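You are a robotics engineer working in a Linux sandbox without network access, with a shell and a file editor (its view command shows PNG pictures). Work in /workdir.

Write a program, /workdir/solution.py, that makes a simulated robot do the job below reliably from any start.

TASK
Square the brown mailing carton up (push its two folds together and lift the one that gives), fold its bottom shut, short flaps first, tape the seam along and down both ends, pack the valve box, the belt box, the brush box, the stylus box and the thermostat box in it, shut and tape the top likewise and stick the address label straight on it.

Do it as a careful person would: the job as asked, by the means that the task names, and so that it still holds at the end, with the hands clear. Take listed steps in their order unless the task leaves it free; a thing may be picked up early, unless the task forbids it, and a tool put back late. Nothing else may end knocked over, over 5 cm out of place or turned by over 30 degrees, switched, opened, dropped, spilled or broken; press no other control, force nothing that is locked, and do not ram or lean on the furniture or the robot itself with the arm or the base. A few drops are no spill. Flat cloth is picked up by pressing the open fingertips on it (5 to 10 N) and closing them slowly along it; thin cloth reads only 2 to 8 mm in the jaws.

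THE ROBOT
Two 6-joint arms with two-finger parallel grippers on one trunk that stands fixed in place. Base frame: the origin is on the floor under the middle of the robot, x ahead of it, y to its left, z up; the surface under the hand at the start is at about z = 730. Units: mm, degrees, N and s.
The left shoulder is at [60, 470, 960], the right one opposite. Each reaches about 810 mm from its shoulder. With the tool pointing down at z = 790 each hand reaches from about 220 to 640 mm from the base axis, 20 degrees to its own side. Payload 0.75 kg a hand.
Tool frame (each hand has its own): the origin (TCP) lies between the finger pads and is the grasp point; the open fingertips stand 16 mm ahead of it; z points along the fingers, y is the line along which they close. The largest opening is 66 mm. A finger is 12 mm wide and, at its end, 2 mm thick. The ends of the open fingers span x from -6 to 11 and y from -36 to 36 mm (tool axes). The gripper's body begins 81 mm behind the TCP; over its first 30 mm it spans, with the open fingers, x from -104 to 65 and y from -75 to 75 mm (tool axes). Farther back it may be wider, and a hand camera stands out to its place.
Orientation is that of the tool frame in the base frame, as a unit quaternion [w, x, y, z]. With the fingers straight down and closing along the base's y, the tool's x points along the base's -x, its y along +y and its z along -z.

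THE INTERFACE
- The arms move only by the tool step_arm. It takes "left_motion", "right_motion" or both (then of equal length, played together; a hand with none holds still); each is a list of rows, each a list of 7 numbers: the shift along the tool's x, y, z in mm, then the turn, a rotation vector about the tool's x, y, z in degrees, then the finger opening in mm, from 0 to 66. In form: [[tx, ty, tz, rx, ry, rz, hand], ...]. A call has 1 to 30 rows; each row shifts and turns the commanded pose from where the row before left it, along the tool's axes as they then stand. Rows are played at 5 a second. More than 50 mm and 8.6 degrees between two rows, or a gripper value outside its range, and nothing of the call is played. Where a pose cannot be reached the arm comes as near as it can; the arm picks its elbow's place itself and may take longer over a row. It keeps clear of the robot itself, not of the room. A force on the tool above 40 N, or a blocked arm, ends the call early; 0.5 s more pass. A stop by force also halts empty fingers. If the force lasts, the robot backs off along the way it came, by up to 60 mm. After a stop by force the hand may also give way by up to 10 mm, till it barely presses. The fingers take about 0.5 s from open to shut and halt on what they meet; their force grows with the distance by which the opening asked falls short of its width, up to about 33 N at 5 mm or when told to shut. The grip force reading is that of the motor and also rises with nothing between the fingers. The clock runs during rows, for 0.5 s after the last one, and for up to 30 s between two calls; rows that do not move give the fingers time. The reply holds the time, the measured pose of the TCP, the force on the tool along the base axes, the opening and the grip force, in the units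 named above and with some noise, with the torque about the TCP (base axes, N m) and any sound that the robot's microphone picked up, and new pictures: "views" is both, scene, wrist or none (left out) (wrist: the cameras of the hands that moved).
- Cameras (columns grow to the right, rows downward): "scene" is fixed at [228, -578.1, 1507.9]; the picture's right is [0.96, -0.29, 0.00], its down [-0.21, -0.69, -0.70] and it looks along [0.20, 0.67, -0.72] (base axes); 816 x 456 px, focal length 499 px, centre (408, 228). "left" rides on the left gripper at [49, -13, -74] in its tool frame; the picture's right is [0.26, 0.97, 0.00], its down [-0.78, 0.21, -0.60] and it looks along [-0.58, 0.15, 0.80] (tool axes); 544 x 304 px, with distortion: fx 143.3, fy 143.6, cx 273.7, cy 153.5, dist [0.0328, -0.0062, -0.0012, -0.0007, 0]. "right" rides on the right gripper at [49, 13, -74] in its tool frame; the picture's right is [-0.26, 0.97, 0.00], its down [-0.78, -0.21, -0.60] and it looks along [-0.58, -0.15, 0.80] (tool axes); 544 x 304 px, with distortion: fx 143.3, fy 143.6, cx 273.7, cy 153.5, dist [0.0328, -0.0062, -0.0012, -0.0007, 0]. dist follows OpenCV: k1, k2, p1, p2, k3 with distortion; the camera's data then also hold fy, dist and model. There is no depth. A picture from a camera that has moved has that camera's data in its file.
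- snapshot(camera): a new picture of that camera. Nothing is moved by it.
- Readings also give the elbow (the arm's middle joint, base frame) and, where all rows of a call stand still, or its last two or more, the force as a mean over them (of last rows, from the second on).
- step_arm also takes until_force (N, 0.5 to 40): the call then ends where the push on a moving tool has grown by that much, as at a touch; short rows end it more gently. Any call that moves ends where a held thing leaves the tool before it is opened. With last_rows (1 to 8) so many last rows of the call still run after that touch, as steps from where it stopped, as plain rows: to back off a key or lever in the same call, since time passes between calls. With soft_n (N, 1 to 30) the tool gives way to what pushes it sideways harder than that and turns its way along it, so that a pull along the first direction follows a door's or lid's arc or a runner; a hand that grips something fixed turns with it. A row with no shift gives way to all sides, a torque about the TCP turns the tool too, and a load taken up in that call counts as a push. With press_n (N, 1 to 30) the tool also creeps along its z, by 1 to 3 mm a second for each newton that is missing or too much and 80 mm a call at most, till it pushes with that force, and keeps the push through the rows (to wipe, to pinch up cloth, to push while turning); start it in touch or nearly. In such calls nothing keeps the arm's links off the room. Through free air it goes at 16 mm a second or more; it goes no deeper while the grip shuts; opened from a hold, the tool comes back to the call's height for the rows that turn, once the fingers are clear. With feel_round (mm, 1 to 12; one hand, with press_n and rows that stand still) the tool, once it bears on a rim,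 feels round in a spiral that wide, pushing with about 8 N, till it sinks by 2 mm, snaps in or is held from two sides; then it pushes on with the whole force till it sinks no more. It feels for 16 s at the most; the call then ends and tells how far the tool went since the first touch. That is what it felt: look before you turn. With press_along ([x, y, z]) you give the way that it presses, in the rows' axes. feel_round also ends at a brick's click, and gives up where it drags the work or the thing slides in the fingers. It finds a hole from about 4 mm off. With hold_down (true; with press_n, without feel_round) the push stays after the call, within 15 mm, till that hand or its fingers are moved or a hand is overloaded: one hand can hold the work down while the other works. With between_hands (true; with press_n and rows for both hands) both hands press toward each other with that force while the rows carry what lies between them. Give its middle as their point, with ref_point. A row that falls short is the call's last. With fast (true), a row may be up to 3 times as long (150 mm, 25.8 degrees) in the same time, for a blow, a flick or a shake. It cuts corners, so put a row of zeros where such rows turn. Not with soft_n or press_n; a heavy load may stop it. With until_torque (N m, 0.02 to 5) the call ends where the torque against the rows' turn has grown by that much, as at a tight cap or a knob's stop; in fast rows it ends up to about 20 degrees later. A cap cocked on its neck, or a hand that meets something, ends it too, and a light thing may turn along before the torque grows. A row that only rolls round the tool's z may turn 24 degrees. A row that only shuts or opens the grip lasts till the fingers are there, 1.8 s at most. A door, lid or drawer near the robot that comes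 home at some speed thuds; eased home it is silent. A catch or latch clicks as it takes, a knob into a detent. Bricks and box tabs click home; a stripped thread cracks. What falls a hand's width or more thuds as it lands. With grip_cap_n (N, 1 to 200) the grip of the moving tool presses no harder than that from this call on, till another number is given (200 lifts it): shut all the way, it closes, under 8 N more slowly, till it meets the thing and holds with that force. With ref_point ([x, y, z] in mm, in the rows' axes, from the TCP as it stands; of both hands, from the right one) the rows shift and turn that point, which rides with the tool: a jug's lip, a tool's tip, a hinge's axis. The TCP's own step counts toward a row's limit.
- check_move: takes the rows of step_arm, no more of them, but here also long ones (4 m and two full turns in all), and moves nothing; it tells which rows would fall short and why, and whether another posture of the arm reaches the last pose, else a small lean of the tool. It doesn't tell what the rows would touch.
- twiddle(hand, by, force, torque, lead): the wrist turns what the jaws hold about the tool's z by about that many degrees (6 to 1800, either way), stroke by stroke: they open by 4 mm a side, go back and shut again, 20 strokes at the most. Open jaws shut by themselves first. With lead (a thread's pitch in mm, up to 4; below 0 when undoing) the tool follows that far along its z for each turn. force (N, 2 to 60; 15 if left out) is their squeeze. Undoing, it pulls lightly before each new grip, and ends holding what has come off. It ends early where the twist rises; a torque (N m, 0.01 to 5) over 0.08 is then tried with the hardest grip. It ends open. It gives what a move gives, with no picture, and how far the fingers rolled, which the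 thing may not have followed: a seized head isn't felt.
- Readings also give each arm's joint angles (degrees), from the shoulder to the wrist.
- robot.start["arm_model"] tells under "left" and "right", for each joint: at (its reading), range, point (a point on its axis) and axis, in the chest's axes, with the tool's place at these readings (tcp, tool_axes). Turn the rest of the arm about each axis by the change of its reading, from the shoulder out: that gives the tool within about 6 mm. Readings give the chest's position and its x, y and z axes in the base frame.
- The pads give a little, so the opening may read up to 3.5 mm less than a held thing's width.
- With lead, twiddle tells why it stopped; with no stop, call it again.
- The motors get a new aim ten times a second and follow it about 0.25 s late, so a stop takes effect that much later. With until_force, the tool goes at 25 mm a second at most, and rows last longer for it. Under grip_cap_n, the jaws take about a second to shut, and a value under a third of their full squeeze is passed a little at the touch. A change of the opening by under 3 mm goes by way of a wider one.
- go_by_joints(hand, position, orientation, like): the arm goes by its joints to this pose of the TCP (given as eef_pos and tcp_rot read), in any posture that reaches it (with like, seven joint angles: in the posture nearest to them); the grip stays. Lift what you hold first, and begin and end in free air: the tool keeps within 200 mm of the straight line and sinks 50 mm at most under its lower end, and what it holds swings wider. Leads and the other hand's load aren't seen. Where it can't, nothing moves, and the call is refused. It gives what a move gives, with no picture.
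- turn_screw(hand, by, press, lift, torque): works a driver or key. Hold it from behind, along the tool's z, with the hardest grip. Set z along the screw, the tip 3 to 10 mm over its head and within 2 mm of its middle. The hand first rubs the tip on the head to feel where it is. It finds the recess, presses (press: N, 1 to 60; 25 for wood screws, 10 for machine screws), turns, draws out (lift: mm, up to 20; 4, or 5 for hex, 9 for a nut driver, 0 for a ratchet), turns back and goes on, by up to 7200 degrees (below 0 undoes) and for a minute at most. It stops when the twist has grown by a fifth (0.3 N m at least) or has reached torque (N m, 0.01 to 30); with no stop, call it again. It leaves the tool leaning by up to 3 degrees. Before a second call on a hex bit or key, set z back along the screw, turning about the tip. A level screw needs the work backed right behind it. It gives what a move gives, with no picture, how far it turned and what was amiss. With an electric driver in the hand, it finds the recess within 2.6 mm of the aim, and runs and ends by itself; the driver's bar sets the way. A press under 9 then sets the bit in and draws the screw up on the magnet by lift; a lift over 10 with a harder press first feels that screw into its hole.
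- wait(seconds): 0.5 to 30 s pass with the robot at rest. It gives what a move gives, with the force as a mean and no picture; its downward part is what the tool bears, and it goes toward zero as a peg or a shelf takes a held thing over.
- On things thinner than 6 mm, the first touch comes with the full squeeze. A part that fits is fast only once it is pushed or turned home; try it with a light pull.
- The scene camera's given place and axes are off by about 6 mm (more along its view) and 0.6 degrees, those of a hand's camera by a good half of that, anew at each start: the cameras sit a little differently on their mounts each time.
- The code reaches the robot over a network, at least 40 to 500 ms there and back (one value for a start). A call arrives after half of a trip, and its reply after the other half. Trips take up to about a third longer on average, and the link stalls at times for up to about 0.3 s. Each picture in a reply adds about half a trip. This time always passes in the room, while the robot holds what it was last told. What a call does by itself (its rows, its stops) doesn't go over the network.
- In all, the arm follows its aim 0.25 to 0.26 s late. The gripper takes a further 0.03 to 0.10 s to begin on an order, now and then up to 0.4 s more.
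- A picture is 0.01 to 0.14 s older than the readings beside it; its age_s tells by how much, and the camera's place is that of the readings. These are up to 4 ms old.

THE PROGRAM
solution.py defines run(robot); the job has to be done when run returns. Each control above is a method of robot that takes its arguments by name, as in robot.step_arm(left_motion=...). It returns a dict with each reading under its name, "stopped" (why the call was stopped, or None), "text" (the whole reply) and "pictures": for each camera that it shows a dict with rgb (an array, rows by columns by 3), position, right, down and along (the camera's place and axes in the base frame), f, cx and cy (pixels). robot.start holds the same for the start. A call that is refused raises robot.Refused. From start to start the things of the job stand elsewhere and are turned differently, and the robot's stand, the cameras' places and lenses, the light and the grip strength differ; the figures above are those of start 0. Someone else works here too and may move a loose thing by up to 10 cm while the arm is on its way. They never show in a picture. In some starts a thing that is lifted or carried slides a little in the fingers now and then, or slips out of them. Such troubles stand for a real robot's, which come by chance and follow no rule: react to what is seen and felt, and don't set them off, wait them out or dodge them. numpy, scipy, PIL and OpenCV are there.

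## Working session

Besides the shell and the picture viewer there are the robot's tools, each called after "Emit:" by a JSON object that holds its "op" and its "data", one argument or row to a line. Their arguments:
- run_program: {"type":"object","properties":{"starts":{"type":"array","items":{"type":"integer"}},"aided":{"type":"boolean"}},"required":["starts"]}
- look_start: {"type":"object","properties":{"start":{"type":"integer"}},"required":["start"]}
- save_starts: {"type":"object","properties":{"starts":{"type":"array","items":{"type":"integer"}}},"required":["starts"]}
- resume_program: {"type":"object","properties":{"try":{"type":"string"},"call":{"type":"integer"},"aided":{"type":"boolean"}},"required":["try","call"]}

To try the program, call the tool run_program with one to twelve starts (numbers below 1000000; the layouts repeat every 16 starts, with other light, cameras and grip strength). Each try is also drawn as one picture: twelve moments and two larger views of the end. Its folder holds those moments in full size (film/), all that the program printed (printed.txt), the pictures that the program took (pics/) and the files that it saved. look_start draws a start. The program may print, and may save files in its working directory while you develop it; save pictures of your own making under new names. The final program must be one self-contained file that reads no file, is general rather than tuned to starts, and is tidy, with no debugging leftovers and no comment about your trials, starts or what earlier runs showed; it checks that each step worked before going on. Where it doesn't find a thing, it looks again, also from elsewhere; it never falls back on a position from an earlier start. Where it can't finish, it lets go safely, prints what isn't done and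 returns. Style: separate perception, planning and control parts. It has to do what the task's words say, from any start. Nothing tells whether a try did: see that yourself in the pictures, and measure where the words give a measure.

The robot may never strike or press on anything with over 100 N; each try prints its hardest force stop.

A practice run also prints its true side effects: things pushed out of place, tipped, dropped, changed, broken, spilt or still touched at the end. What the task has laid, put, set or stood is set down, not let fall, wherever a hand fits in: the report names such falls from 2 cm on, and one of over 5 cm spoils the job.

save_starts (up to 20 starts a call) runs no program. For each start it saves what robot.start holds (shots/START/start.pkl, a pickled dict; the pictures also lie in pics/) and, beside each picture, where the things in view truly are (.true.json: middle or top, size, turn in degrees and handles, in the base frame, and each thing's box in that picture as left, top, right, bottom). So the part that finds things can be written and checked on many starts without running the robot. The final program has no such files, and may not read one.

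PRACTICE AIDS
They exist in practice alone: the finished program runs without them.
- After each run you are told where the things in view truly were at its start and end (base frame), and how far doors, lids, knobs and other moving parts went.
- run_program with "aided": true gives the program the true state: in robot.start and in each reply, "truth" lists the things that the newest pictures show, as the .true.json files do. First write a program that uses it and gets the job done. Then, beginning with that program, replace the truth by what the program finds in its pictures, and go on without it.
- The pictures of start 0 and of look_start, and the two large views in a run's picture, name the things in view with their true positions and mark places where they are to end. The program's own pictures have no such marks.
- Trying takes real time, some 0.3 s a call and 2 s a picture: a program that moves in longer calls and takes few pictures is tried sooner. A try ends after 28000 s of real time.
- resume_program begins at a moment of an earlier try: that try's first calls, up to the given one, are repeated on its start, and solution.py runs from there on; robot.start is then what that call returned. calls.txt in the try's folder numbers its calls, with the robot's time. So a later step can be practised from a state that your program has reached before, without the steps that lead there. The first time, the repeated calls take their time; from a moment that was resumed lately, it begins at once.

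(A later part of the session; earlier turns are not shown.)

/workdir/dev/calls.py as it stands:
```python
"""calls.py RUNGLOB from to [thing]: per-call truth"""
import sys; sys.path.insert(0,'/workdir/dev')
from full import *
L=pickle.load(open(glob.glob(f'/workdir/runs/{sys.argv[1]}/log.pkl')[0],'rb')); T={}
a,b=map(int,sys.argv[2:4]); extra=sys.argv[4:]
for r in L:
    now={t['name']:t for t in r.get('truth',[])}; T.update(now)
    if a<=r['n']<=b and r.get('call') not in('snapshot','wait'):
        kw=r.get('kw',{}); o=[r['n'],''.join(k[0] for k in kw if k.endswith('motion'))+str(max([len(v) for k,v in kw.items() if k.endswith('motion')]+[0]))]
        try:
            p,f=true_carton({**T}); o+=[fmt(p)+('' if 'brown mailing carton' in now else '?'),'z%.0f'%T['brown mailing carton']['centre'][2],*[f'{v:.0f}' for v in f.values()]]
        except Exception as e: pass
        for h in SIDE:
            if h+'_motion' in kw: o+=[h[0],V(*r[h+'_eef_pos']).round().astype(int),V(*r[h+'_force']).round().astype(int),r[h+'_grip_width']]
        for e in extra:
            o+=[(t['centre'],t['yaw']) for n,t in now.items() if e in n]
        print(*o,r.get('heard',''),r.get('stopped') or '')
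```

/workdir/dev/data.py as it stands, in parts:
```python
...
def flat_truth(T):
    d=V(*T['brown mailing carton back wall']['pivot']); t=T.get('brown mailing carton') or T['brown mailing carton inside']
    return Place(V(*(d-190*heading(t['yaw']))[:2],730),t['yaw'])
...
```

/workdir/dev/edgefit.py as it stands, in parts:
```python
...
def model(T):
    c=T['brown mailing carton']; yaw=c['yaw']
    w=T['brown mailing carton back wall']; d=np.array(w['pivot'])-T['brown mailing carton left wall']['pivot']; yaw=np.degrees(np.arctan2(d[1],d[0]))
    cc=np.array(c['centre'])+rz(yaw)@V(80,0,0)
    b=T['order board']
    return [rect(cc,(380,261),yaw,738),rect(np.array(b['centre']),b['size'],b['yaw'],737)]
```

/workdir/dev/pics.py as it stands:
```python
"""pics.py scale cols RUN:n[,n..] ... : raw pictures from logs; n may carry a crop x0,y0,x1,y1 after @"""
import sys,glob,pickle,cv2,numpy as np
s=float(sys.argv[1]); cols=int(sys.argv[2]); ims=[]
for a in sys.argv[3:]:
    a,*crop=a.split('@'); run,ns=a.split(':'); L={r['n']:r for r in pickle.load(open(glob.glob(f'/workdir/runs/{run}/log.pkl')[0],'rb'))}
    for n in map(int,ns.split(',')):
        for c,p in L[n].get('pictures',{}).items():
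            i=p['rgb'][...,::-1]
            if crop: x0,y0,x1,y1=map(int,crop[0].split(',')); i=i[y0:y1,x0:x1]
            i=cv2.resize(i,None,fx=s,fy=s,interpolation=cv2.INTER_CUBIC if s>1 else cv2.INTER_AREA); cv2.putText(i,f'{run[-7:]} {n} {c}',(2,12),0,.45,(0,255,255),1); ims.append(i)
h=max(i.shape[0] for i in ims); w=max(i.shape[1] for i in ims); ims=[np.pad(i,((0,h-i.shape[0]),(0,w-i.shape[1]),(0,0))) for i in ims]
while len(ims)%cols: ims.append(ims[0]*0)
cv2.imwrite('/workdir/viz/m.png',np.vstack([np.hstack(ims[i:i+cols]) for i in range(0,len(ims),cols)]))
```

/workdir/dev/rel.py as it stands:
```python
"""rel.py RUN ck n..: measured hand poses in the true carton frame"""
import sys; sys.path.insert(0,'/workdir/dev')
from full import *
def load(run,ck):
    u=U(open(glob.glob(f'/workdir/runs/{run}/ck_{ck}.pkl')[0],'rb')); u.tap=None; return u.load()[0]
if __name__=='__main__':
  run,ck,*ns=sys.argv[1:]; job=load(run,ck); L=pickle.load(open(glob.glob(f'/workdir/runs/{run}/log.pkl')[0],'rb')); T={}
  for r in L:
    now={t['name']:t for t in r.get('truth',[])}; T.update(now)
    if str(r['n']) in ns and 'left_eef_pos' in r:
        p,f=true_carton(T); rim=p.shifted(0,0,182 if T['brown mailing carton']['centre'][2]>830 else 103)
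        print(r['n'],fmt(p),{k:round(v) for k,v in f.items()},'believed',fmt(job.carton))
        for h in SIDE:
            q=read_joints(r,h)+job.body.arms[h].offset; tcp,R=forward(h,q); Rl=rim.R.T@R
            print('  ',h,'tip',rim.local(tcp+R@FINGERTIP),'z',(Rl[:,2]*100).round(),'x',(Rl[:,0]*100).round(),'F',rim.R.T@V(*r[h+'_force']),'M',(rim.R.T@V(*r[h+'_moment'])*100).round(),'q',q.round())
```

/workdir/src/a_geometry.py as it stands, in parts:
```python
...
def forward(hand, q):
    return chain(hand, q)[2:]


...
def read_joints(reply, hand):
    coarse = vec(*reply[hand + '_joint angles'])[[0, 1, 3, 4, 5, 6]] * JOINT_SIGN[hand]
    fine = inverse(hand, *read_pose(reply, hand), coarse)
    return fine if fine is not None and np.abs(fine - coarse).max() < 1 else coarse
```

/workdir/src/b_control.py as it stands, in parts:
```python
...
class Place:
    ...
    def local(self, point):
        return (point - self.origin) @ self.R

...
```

```bash
cd /workdir/dev; python3 calls.py 065_start21 53 60; python3 calls.py 065_start21 80 90;  python3 calls.py 065_start24 67 76; sed -n 1,30p ../runs/065_start21/dev.txt | cut -c1-140; python3 pics.py 1 2 065_start21:59,88 065_start24:75
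```

```text
53 lr8 (369,-92,-88.0) z732 88 l [366 122 910] [-4  4 -1] 59.8 r [ 376 -314  914] [-6 -1  1] 59.9  
54 lr5 (369,-92,-88.0) z732 88 l [364 123 764] [ 0 -1  2] 59.8 r [ 375 -315  765] [1 1 1] 59.9  
57 lr5 (369,-92,-88.0) z732 88 l [365 119 746] [-10  12  16] 59.3 r [ 372 -318  748] [-7 -4 11] 59.5  
58 r7 (369,-92,-88.0) z732 88 r [ 375 -315  749] [1 0 0] 60.0  stopped in row 7 (right hand): the force on the tool passed its limit at 41 N (the readings are from after the stop); the commanded pose is now the measured one
60 l1 (369,-92,-88.0) z732 88 l [366 122 770] [ 4 -4 -4] 59.7  
80 r1 (369,-92,-88.0) z732 88 r [ 377 -316  766] [-4 -1  1] 59.8  
81 r1 (369,-92,-88.0) z732 88 r [ 376 -316  765] [2 0 1] 59.8  
84 lr5 (369,-92,-88.0) z732 88 l [364 119 745] [-8 11 13] 59.5 r [ 373 -316  748] [-2 -3  7] 60.0  
85 r7 (369,-88,-88.0) z732 88 r [ 376 -288  749] [-5 -7 13] 59.6  
86 lr9 (369,-80,-89.0) z738 88 l [367 120 745] [-3 15  9] 60.1 r [ 375 -278  767] [  3 -14  -5] 59.6  
87 lr30 (382,-64,-86.0) z774 -88 0 -0 0 0 l [371 130 747] [-2  1  4] 59.9 r [ 398 -245  888] [1 0 0] 59.6  stopped in row 23 (right hand): the arm was blocked (hand on something outside); the commanded pose is now the measured one
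89 l1 (383,-55,-87.0) z745 88 l [373 133 772] [ 4 -4 -5] 60.4  
90 l3 (383,-55,-87.0) z732 88 l [372 135 820] [ 0  0 -5] 60.4  
67 lr5 (383,-78,-89.0) z732 88 l [382 132 766] [ 0 -1  3] 59.3 r [ 388 -306  768] [1 1 2] 59.4  
68 lr1 (383,-78,-89.0) z732 88 l [381 130 763] [-5  5  3] 59.3 r [ 390 -303  767] [-4 -1  2] 59.4  
71 lr5 (383,-78,-89.0) z732 88 l [382 126 747] [-10  12  19] 58.1 r [ 389 -303  750] [-5 -2  6] 59.8  
72 r7 (382,-71,-90.0) z732 88 r [ 392 -275  751] [-4 -4  6] 59.6  
73 lr9 (384,-68,-90.0) z737 88 l [386 127 747] [-2 15 16] 60.1 r [ 391 -269  768] [  0 -18  -4] 59.5  
74 lr30 (398,-52,-87.0) z773 -88 0 -0 0 0 l [392 143 747] [-3  0  4] 58.9 r [ 416 -237  889] [2 1 0] 59.5  stopped in row 22 (right hand): the arm was blocked (hand on something outside); the commanded pose is now the measured one
76 l1 (398,-52,-88.0) z771 -88 0 -0 0 0 l [394 142 770] [ 4 -4 -4] 59.2  
STEP 0 find the things call 0 t=0
STEP 1 square the carton up call 35 t=60
  39 see FLAT (380,-103,-82.5) 0.99 257 guess (380,-102,-82.3) true (377,-97,-81.0)
  43 see FLAT (380,-101,-82.7) 0.91 98 guess (380,-103,-82.5) true (377,-97,-81.0)
  44 -- press l dp [1. 2. 2.] F [-2.  4. 11.] 0.0 r dp [ 2. -0.  5.] F [-3. -3. 16.] 0.0
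  46 -- slid l dp [-2. -1.  2.] F [-4.  7.  9.] 0.0 r dp [ 3. -2.  2.] F [6. 4. 2.] 0.0
  52 see FLAT (369,-97,-89.3) 0.97 244 guess (369,-93,-90.3) true (367,-91,-88.0)
  56 see FLAT (369,-96,-89.1) 0.92 134 guess (369,-97,-89.3) true (367,-91,-88.0)
  57 -- felt -0.7 l dp [0. 4. 2.] F [-10.  12.  16.] 59.3 r dp [-4. -2. -2.] F [-7. -4. 11.] 59.5
Trouble with "square the carton up": stopped in row 7 (right hand): the force on the tool passed its limit at 41 N (the readings are from af
   at ['square:132', 'square_up:159', 'move:197', 'play:177'] call 58
   lB=0 rB=0 fT=0 lT=0 rT=0 bW=178 lW=2 rW=2
STEP 1 square the carton up call 73 t=102
  77 carton NOT FOUND true (369,-92,-88.0) 88
  77 see FLAT (369,-98,-89.3) 1.00 252 guess (369,-97,-89.3) true (367,-91,-88.0)
  83 see FLAT (370,-96,-89.2) 0.94 136 guess (369,-98,-89.3) true (367,-91,-88.0)
  84 -- felt -0.3 l dp [-0.  5.  1.] F [-8. 11. 13.] 59.5 r dp [-2.  0. -1.] F [-2. -3.  7.] 60.0
  85 -- touch l dp [-0.  5.  1.] F [-8. 10. 13.] 59.1 r dp [ 1. -2. -0.] F [-5. -7. 13.] 59.6
  86 -- lift l dp [4. 5. 1.] F [-3. 15.  9.] 60.1 r dp [0. 8. 3.] F [  3. -14.  -5.] 59.6
Trouble with "square the carton up": stopped in row 23 (right hand): the arm was blocked (hand on something outside); the commanded pose is 
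   at ['square:132', 'square_up:168', 'move:197', 'play:177'] call 87
   lB=0 rB=0 fT=0 lT=0 rT=0 bW=178 lW=2 rW=2
STEP 1 square the carton up call 100 t=136
  104 carton NOT FOUND true (383,-55,-87.0) 88
  104 see FLAT (384,-60,-88.0) 0.99 261 guess (369,-98,-89.3) true (383,-54,-87.0)
  108 see FLAT (384,-58,-88.3) 0.94 101 guess (384,-60,-88.0) true (383,-54,-87.0)
  109 -- press l dp [0. 2. 2.] F [-2.  2.  9.] 0.1 r dp [-3. -1.  5.] F [-8. -7. 17.] 0.0
  111 -- slid l dp [-1. -1.  2.] F [-2.  8.  8.] 0.1 r dp [ 2. -3.  2.] F [5. 5. 3.] 0.0
  117 see FLAT (372,-95,-88.8) 0.99 262 guess (369,-93,-90.3) true (372,-89,-88.0)
  122 see FLAT (373,-94,-88.9) 0.94 136 guess (372,-95,-88.8) true (372,-89,-88.0)
```

View /workdir/viz/m.png

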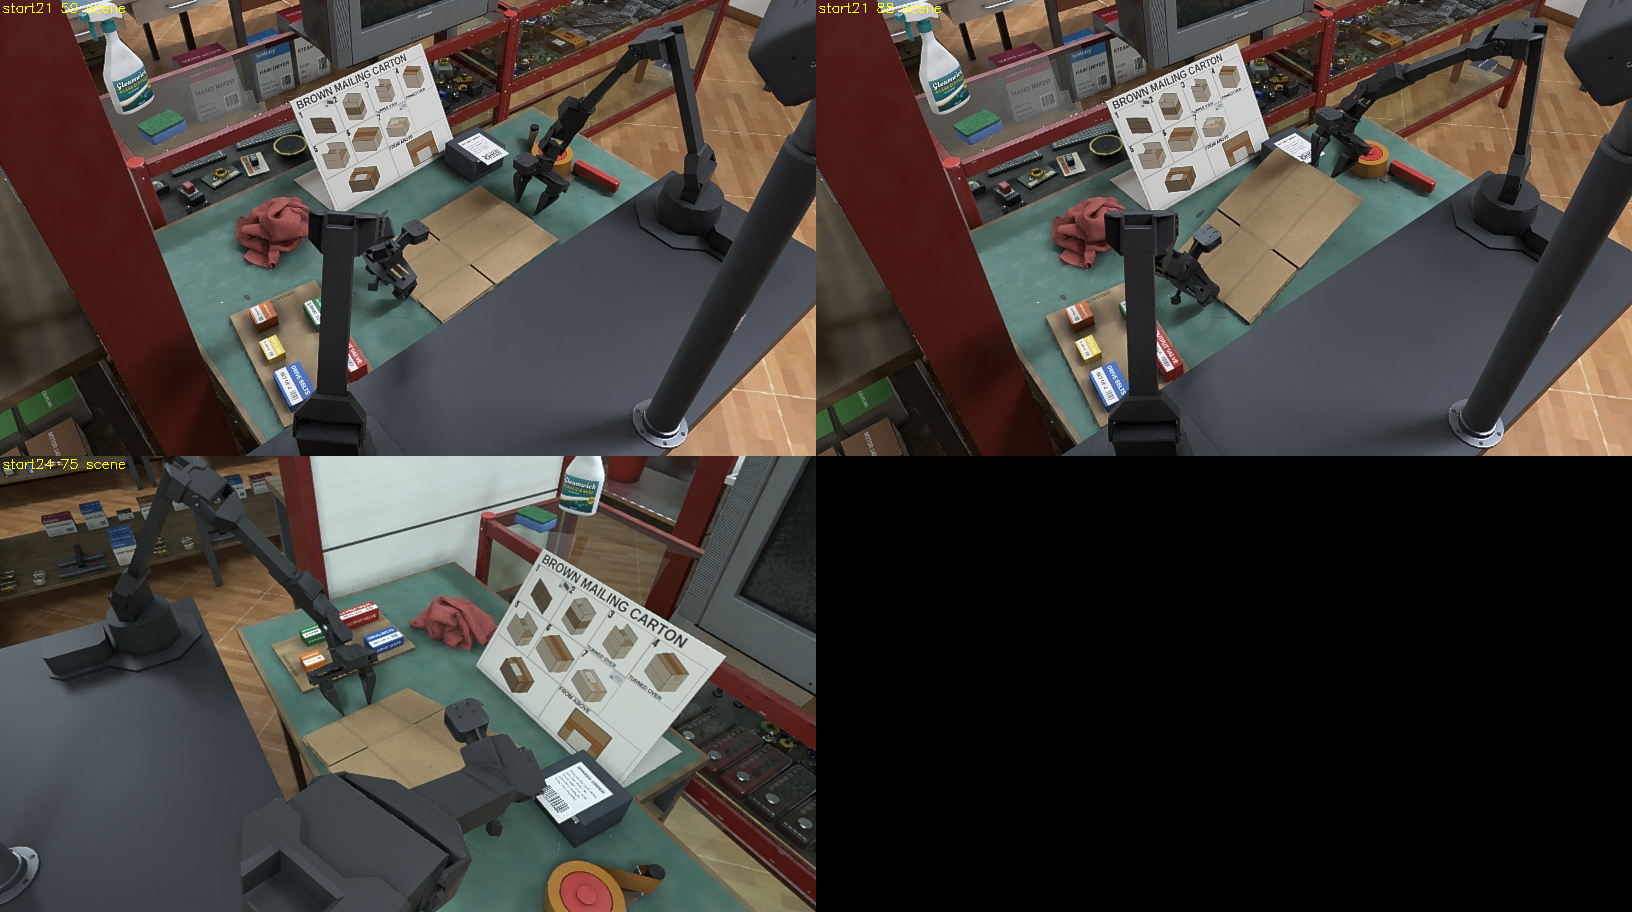

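```bash
cd /workdir/dev; cat > sq.py <<'E'
from rel import *
for d in sorted(sum((glob.glob(f'/workdir/runs/{a}*') for a in sys.argv[1:]),[])):
    run=d.split('/')[-1]; ns=[int(l.split()[0]) for l in open(d+'/dev.txt') if '-- lift' in l]
    if not ns: continue
    L={r['n']:r for r in pickle.load(open(d+'/log.pkl','rb'))}; job=load(run,1); T={}
    for n,r in L.items():
        T.update({t['name']:t for t in r.get('truth',[])})
        for k in ns:
            if n in(k-1,k) and 'left_eef_pos' in r:
                F=flat_truth(T) if n==k-1 else F; o=[run[2:].replace('start','') if n==k-1 else '   ->']
                for h in SIDE:
                    q=read_joints(r,h)+job.body.arms[h].offset; tcp,R=forward(h,q); o+=[h[0],F.local(tcp+R@TIP_EDGE),'roll%.1f'%(30*R[2,1]),'F',(V(*r[h+'_force'])@F.R).round()]
                print(*o,'z',T['brown mailing carton']['centre'][2],'lw',T['brown mailing carton left wall']['now'])
E
python3 sq.py 064 065
```

```text
4_1 l [-201.7   -0.9    3.2] roll-0.2 F [-5. -7.  6.] r [182.9   8.3   9.4] roll-0.3 F [ 2. -5.  4.] z 732.0 lw 2.0
   -> l [-201.7    0.3    3.5] roll-0.1 F [-8.  4.  8.] r [172.    7.3  26.8] roll-0.0 F [18.  2. -4.] z 732.0 lw 7.9
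4_11 l [-197.1   -1.3    4. ] roll-0.3 F [-12. -12.  19.] r [189.1   4.1  10. ] roll-0.1 F [ 3. -5.  2.] z 732.0 lw 2.0
   -> l [-197.1    1.1    4. ] roll-0.1 F [-16.  -6.  13.] r [175.6   2.8  27.6] roll-0.1 F [14.  5. -5.] z 732.0 lw 8.3
4_12 l [-196.9   -7.2    3.7] roll-0.1 F [-10. -10.  15.] r [190.7  -3.9   7.7] roll-0.1 F [ 3. -3.  2.] z 732.0 lw 2.0
   -> l [-196.7   -4.6    3.8] roll0.0 F [-12.  -3.  10.] r [173.5  -5.6  28.6] roll-0.0 F [ 6.  4. -5.] z 732.0 lw 8.4
4_15 l [-193.6    2.8    5.1] roll-0.2 F [-11.  -8.  18.] r [189.1  -0.    8.1] roll0.1 F [ 3. -4.  2.] z 732.0 lw 2.0
   -> l [-193.1    6.1    5.2] roll0.1 F [-11.  -2.  12.] r [174.8  -2.7  26.6] roll0.1 F [12.  3. -5.] z 732.0 lw 7.9
4_2 l [-199.2   -5.2    4.1] roll-0.2 F [-14. -11.  21.] r [187.4  -8.    8.2] roll-0.4 F [ 2. -2.  3.] z 732.0 lw 2.0
   -> l [-197.8   -2.8    4.7] roll-0.0 F [-15.  -6.  14.] r [172.5 -10.3  27.7] roll0.0 F [10.  3. -4.] z 732.0 lw 8.0
4_4 l [-200.3   -6.2    5. ] roll-0.2 F [-11.  -9.  16.] r [186.    4.1  11. ] roll-0.3 F [ 3. -4.  3.] z 732.0 lw 2.0
   -> l [-193.5   -7.     5.4] roll-0.0 F [-7. -1.  6.] r [154.1  -7.1  31.1] roll0.0 F [-1.  2. -5.] z 732.0 lw 2.0
4_7 l [-193.     4.     4.8] roll-0.2 F [-11. -10.  17.] r [190.6  -2.2  11.5] roll-0.4 F [ 2. -4.  3.] z 732.0 lw 2.0
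   -> l [-193.9    6.4    4.2] roll-0.1 F [-14.  -2.  12.] r [177.2  -3.8  28.2] roll-0.0 F [16.  2. -3.] z 732.0 lw 8.2
4_9 l [-194.2    3.     4.5] roll-0.2 F [-11. -12.  16.] r [191.2  -5.4  10.1] roll0.1 F [ 4. -3.  2.] z 732.0 lw 2.0
   -> l [-194.9    7.     4.5] roll-0.0 F [-14.  -4.  11.] r [177.1  -5.8  28.6] roll0.1 F [11.  4. -4.] z 732.0 lw 8.6
5_18 l [-191.4   -8.1    4.2] roll-0.2 F [-11.  -7.  13.] r [186.8  -6.8   8. ] roll-0.0 F [ 4. -3.  3.] z 732.0 lw 2.0
   -> l [-192.3   -4.     4.3] roll-0.1 F [-16.  -5.  12.] r [177.7  -7.7  27.9] roll0.2 F [15.  2. -3.] z 732.0 lw 8.5
5_19 l [-189.    -1.9    4.4] roll0.0 F [-10.  -7.  13.] r [187.2  -3.2   9.1] roll0.1 F [ 2. -4.  2.] z 732.0 lw 2.0
   -> l [-191.9    3.1    4.6] roll0.0 F [-13.  -1.   6.] r [177.1  -3.8  28.1] roll0.4 F [14.  1. -5.] z 732.0 lw 8.1
5_20 l [-195.9   -6.     4.3] roll-0.3 F [-13.  -6.  15.] r [181.1  -0.6   7.9] roll0.1 F [ 3. -3.  2.] z 732.0 lw 2.0
   -> l [-196.8   -2.4    4.5] roll-0.2 F [-17.  -4.  12.] r [169.7   0.1  27.3] roll0.0 F [14.  4. -5.] z 732.0 lw 7.8
5_21 l [-187.6    5.6    4.3] roll-0.1 F [-10.  -8.  13.] r [191.7  -2.3   5.8] roll-0.0 F [ 7. -5. 13.] z 732.0 lw 2.0
   -> l [-189.1    9.2    4.3] roll-0.0 F [-15.  -2.   9.] r [181.7  -2.1  24.2] roll0.2 F [15.  3. -5.] z 738.0 lw 2.0
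5_21 l [-190.7    1.7    4.4] roll-0.2 F [-14. -10.  17.] r [194.6  -0.9   5.7] roll0.1 F [ 8. -5.  8.] z 732.0 lw 2.0
   -> l [-189.6    4.6    4.4] roll0.0 F [-14.  -5.  10.] r [181.4  -5.8  24.4] roll0.4 F [11.  5. -6.] z 732.0 lw 7.2
5_22 l [-184.6    3.2    5.1] roll-0.2 F [-13. -10.  20.] r [192.6  -2.8   7.1] roll-0.0 F [ 2. -4.  3.] z 732.0 lw 2.0
   -> l [-184.7    7.     4.8] roll-0.0 F [-15.  -2.  14.] r [184.   -1.2  25.4] roll-0.1 F [18.  4. -3.] z 732.0 lw 7.4
5_24 l [-184.7   -2.1    5.1] roll-0.2 F [-14. -11.  20.] r [191.6  -0.8   5.1] roll-0.1 F [ 4. -4.  6.] z 732.0 lw 2.0
   -> l [-185.3    2.     4.9] roll0.1 F [-15.  -2.  16.] r [186.5  -2.1  22.2] roll0.3 F [18.  0. -4.] z 737.0 lw 2.0
5_24 l [-185.8   -5.9    5.2] roll-0.3 F [-14. -13.  23.] r [191.9  -5.8   5.7] roll-0.2 F [ 2. -4.  3.] z 732.0 lw 2.0
   -> l [-187.4   -1.2    5. ] roll0.0 F [-20.  -8.  16.] r [184.8  -5.9  24.6] roll-0.0 F [19.  4. -4.] z 732.0 lw 7.3
5_25 l [-187.8    1.5    3.9] roll-0.2 F [-10. -10.  19.] r [191.7  -3.    7.4] roll0.0 F [ 4. -4.  3.] z 732.0 lw 2.0
   -> l [-188.6    5.8    4.1] roll-0.1 F [-16.  -5.  15.] r [184.2  -2.9  25.2] roll0.2 F [15.  2. -5.] z 732.0 lw 7.2
5_28 l [-185.8   -2.9    3.6] roll0.0 F [ -9. -10.  15.] r [187.8  -6.6   8.3] roll-0.1 F [ 3. -3.  3.] z 732.0 lw 2.0
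   -> l [-189.9    2.     3.9] roll0.1 F [-17.  -5.  13.] r [179.4  -5.9  26.5] roll-0.1 F [18.  2. -4.] z 732.0 lw 7.8
```

```bash
cd /workdir/dev; sed -n '/STEP 6/,$p' ../runs/065_start18/dev.txt | cut -c1-170 | head -24; python3 calls.py 065_start18 144 160 gun | cut -c1-230; python3 - <<'E'
import pickle
L=pickle.load(open('/workdir/runs/065_start18/log.pkl','rb'))
for r in L:
    if r['n'] in(150,151): print(r['n'],r['text'][:900]); print(len(r['kw'].get('right_motion',[])))
E
python3 pics.py 1 2 065_start18:152,182
```

```text
STEP 6 tape the bottom call 118 t=263
  131 carton (389,-35,-54.6) 1 51 55 0.89 266 guess (385,-38,-56.2) true (396,-37,-54.0) 2 95 94 53 53
  136 -- held bB=90 fB=90 lB=95 rB=94 lT=0 bW=92 lW=88 rW=88 l dp [-1.  0.  0.] F [ 3. -6. 14.] 65.3 r dp [-2. -2. -3.] F [3. 2. 2.] 0.0
  139 carton (389,-36,-55.2) 2 90 60 0.76 120 guess (389,-35,-54.6) true (396,-37,-54.0) 2 95 94 90 90
  142 see GUN (357,-432,4.0) 0.73 68 guess (365,-430,3.4) true (374,-430,4.0)
  147 see GUN (367,-427,4.5) 0.66 61 guess (357,-432,4.0) true (374,-430,4.0)
Trouble with "tape the bottom": stopped in row 1 (right hand): the held thing left the tool; the commanded pose is now the measured one
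   at ['tape:188', 'take_gun:421', 'play:177'] call 151
   bB=87 fB=88 lB=95 rB=94 lT=0 bW=92 lW=88
STEP 6 tape the bottom call 163 t=336
  167 carton (390,-35,-54.7) 2 51 58 0.89 263 guess (389,-35,-54.6) true (396,-36,-54.0) 2 95 94 53 53
  171 -- held bB=90 fB=90 lB=95 rB=94 lT=0 bW=92 lW=88 rW=88 l dp [ 2. -0.  0.] F [ 2. -6. 13.] 65.1 r dp [-1. -1.  0.] F [2. 1. 2.] 0.0
  174 carton (390,-35,-55.2) 2 90 56 0.79 131 guess (390,-35,-54.7) true (397,-36,-54.0) 2 95 94 90 90
  177 see GUN (496,-528,28.6) 0.67 28 guess (357,-432,4.0) true (501,-443,-88.0)
  182 see GUN (513,-530,35.9) 0.09 5 guess (496,-528,28.6) true (501,-443,-88.0)
Trouble with "tape the bottom": it has been moved
   at ['tape:188', 'take_gun:410', '<lambda>:188', 'last_look:100'] call 182
   bB=90 fB=90 lB=95 rB=94 lT=0 bW=92 lW=88
STEP 6 tape the bottom call 194 t=379
  198 carton (389,-30,-55.5) 1 47 55 0.88 255 guess (390,-35,-54.7) true (396,-32,-55.0) 2 95 94 53 53
  203 -- held bB=90 fB=90 lB=95 rB=94 lT=0 bW=92 lW=88 rW=88 l dp [ 1. -0. -0.] F [ 2. -3. 16.] 65.5 r dp [-0. -1. -2.] F [2. 3. 2.] 0.0
  206 carton (388,-31,-56.8) 0 90 60 0.78 116 guess (389,-30,-55.5) true (396,-32,-55.0) 2 95 94 90 90
  209 see GUN (554,-484,33.6) 0.55 50 guess (496,-528,28.6) true (501,-443,-88.0)
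  214 see GUN (567,-468,33.5) 0.11 9 guess (554,-484,33.6) true (501,-443,-88.0)
144 r3 (396,-37,-54.0) z861 2 95 94 90 90 r [ 318 -456  811] [ 1 -1  2] 44.9 ([374.0, -430.0, 759.0], 4.0)  
145 r1 (396,-37,-54.0) z861 2 95 94 90 90 r [ 322 -451  810] [-4  0  2] 44.9 ([374.0, -430.0, 759.0], 4.0)  
146 r1 (396,-37,-54.0) z861 2 95 94 90 90 r [ 322 -453  812] [ 4  1 -3] 44.9 ([374.0, -430.0, 759.0], 4.0)  
148 r7 (396,-37,-54.0) z861 2 95 94 90 90 r [ 332 -446  752] [-2  0  3] 44.9 ([374.0, -430.0, 759.0], 4.0)  
149 r3 (396,-37,-54.0) z861 2 95 94 90 90 r [ 332 -445  752] [-1  0  3] 23.4 ([374.0, -429.0, 759.0], 3.0)  
150 r18 (396,-37,-54.0) z861 2 95 94 90 90 r [ 435 -467  916] [ 0 -1  1] 0.0 ([502.0, -444.0, 787.0], -88.0)  
151 r9 (396,-37,-54.0) z861 2 95 94 88 88 r [ 436 -467  916] [-1  1  0] 0.0 ([501.0, -443.0, 787.0], -88.0)  stopped in row 1 (right hand): the held thing left the tool; the commanded pose is now the measured one
153 l2 (396,-36,-54.0) z861 2 95 94 53 53 l [362  14 977] [-1  0 -4] 66.0 ([501.0, -443.0, 787.0], -88.0)  
154 l3 (396,-36,-54.0) z861 2 95 94 53 53 l [ 361   15 1030] [ 0  0 -4] 66.0 ([501.0, -443.0, 787.0], -88.0)  
155 l3 (396,-36,-54.0) z861 2 95 94 53 53 l [ 360   18 1079] [ 0  0 -4] 66.0 ([501.0, -443.0, 787.0], -88.0)  
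156 0 (396,-36,-54.0) z861 2 95 94 53 53 ([501.0, -443.0, 787.0], -88.0)  
157 r1 (396,-36,-54.0) z861 2 95 94 53 53 r [ 432 -478  936] [-1  0 -4] 0.0 ([501.0, -443.0, 787.0], -88.0)  
158 r3 (396,-36,-54.0) z861 2 95 94 53 53 r [ 435 -480  988] [ 0  2 -4] 0.0 ([501.0, -443.0, 787.0], -88.0)  
159 r3 (396,-36,-54.0) z861 2 95 94 53 53 r [ 437 -481 1038] [ 0  0 -5] 0.0 ([501.0, -443.0, 787.0], -88.0)  
160 r3 (396,-36,-54.0) z861 2 95 94 53 53 r [ 438 -481 1088] [ 1  0 -4] 0.0  
150 clock: 321.3
left_eef_pos: [362.2, 13.4, 935.5]
left_tcp_rot: [0.212, 0.531, 0.804, -0.165]
left_force: [1.5, -2.9, 15.2]
left_moment: [-0.06, 0.12, -0.01]
left_grip_width: 65.4
left_gripper_force: 0.2
left_joint angles: [53.2, 22.3, 0.0, 89.0, 14.4, 39.8, -22.5]
left_elbow: [161.1, 336.8, 1217.6]
right_eef_pos: [435.0, -466.8, 916.1]
right_tcp_rot: [0.608, -0.525, 0.545, 0.239]
right_force: [0.4, -0.8, 1.3]
right_moment: [-0.13, 0.0, 0.02]
right_grip_width: 0.0
right_gripper_force: 18.1
right_joint angles: [-31.1, 26.4, 0.0, 122.4, 80.1, 86.1, -171.5]
right_elbow: [217.5, -567.7, 1199.1]
right joints allow a turn about the tool's z of: [340.0, 0.0]
chest position: [-0.1, -0.2, 960.2]
chest axes: [[1.0, 0.0, 0.0001], [0.0, 1.0, 0.0001], [-0.0001, -0.0001, 1.0]]
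18
151 clock: 322.2
left_eef_pos: [362.3, 13.4, 938.1]
left_tcp_rot: [0.214, 0.531, 0.803, -0.165]
left_force: [-1.3, 1.8, 3.2]
left_moment: [0.08, -0.01, 0.01]
left_grip_width: 65.8
left_gripper_force: 0.0
left_joint angles: [53.1, 22.0, 0.0, 89.0, 14.5, 39.8, -22.5]
left_elbow: [159.1, 337.0, 1217.6]
right_eef_pos: [435.5, -466.8, 916.3]
right_tcp_rot: [0.61, -0.523, 0.545, 0.24]
right_force: [-0.7, 1.1, 0.2]
right_moment: [-0.02, 0.06, -0.09]
right_grip_width: 0.0
right_gripper_force: 18.0
right_joint angles: [-31.1, 26.5, 0.0, 122.5, 80.4, 86.3, -171.5]
right_elbow: [222.1, -570.7, 1203.1]
right joints allow a turn about the tool's z of: [340.0, 0.0]
chest position: [-0.1, 0.0, 960.2]
chest axes: [[1.0, 0.0, 0.0001], [0.0, 1.0, -0.0001], [-0.0001, 0.0001, 1.0]]
stopped in row 1 (right hand): the held thing left the tool; the commanded pose is now the measured one
9
```

View /workdir/viz/m.png

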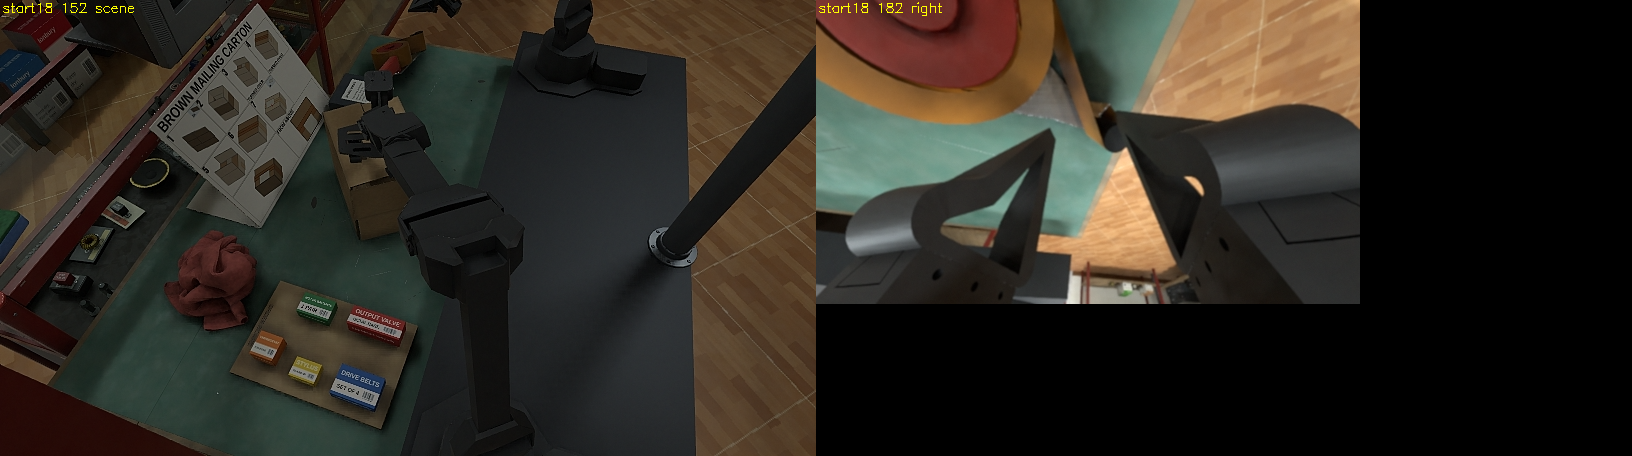

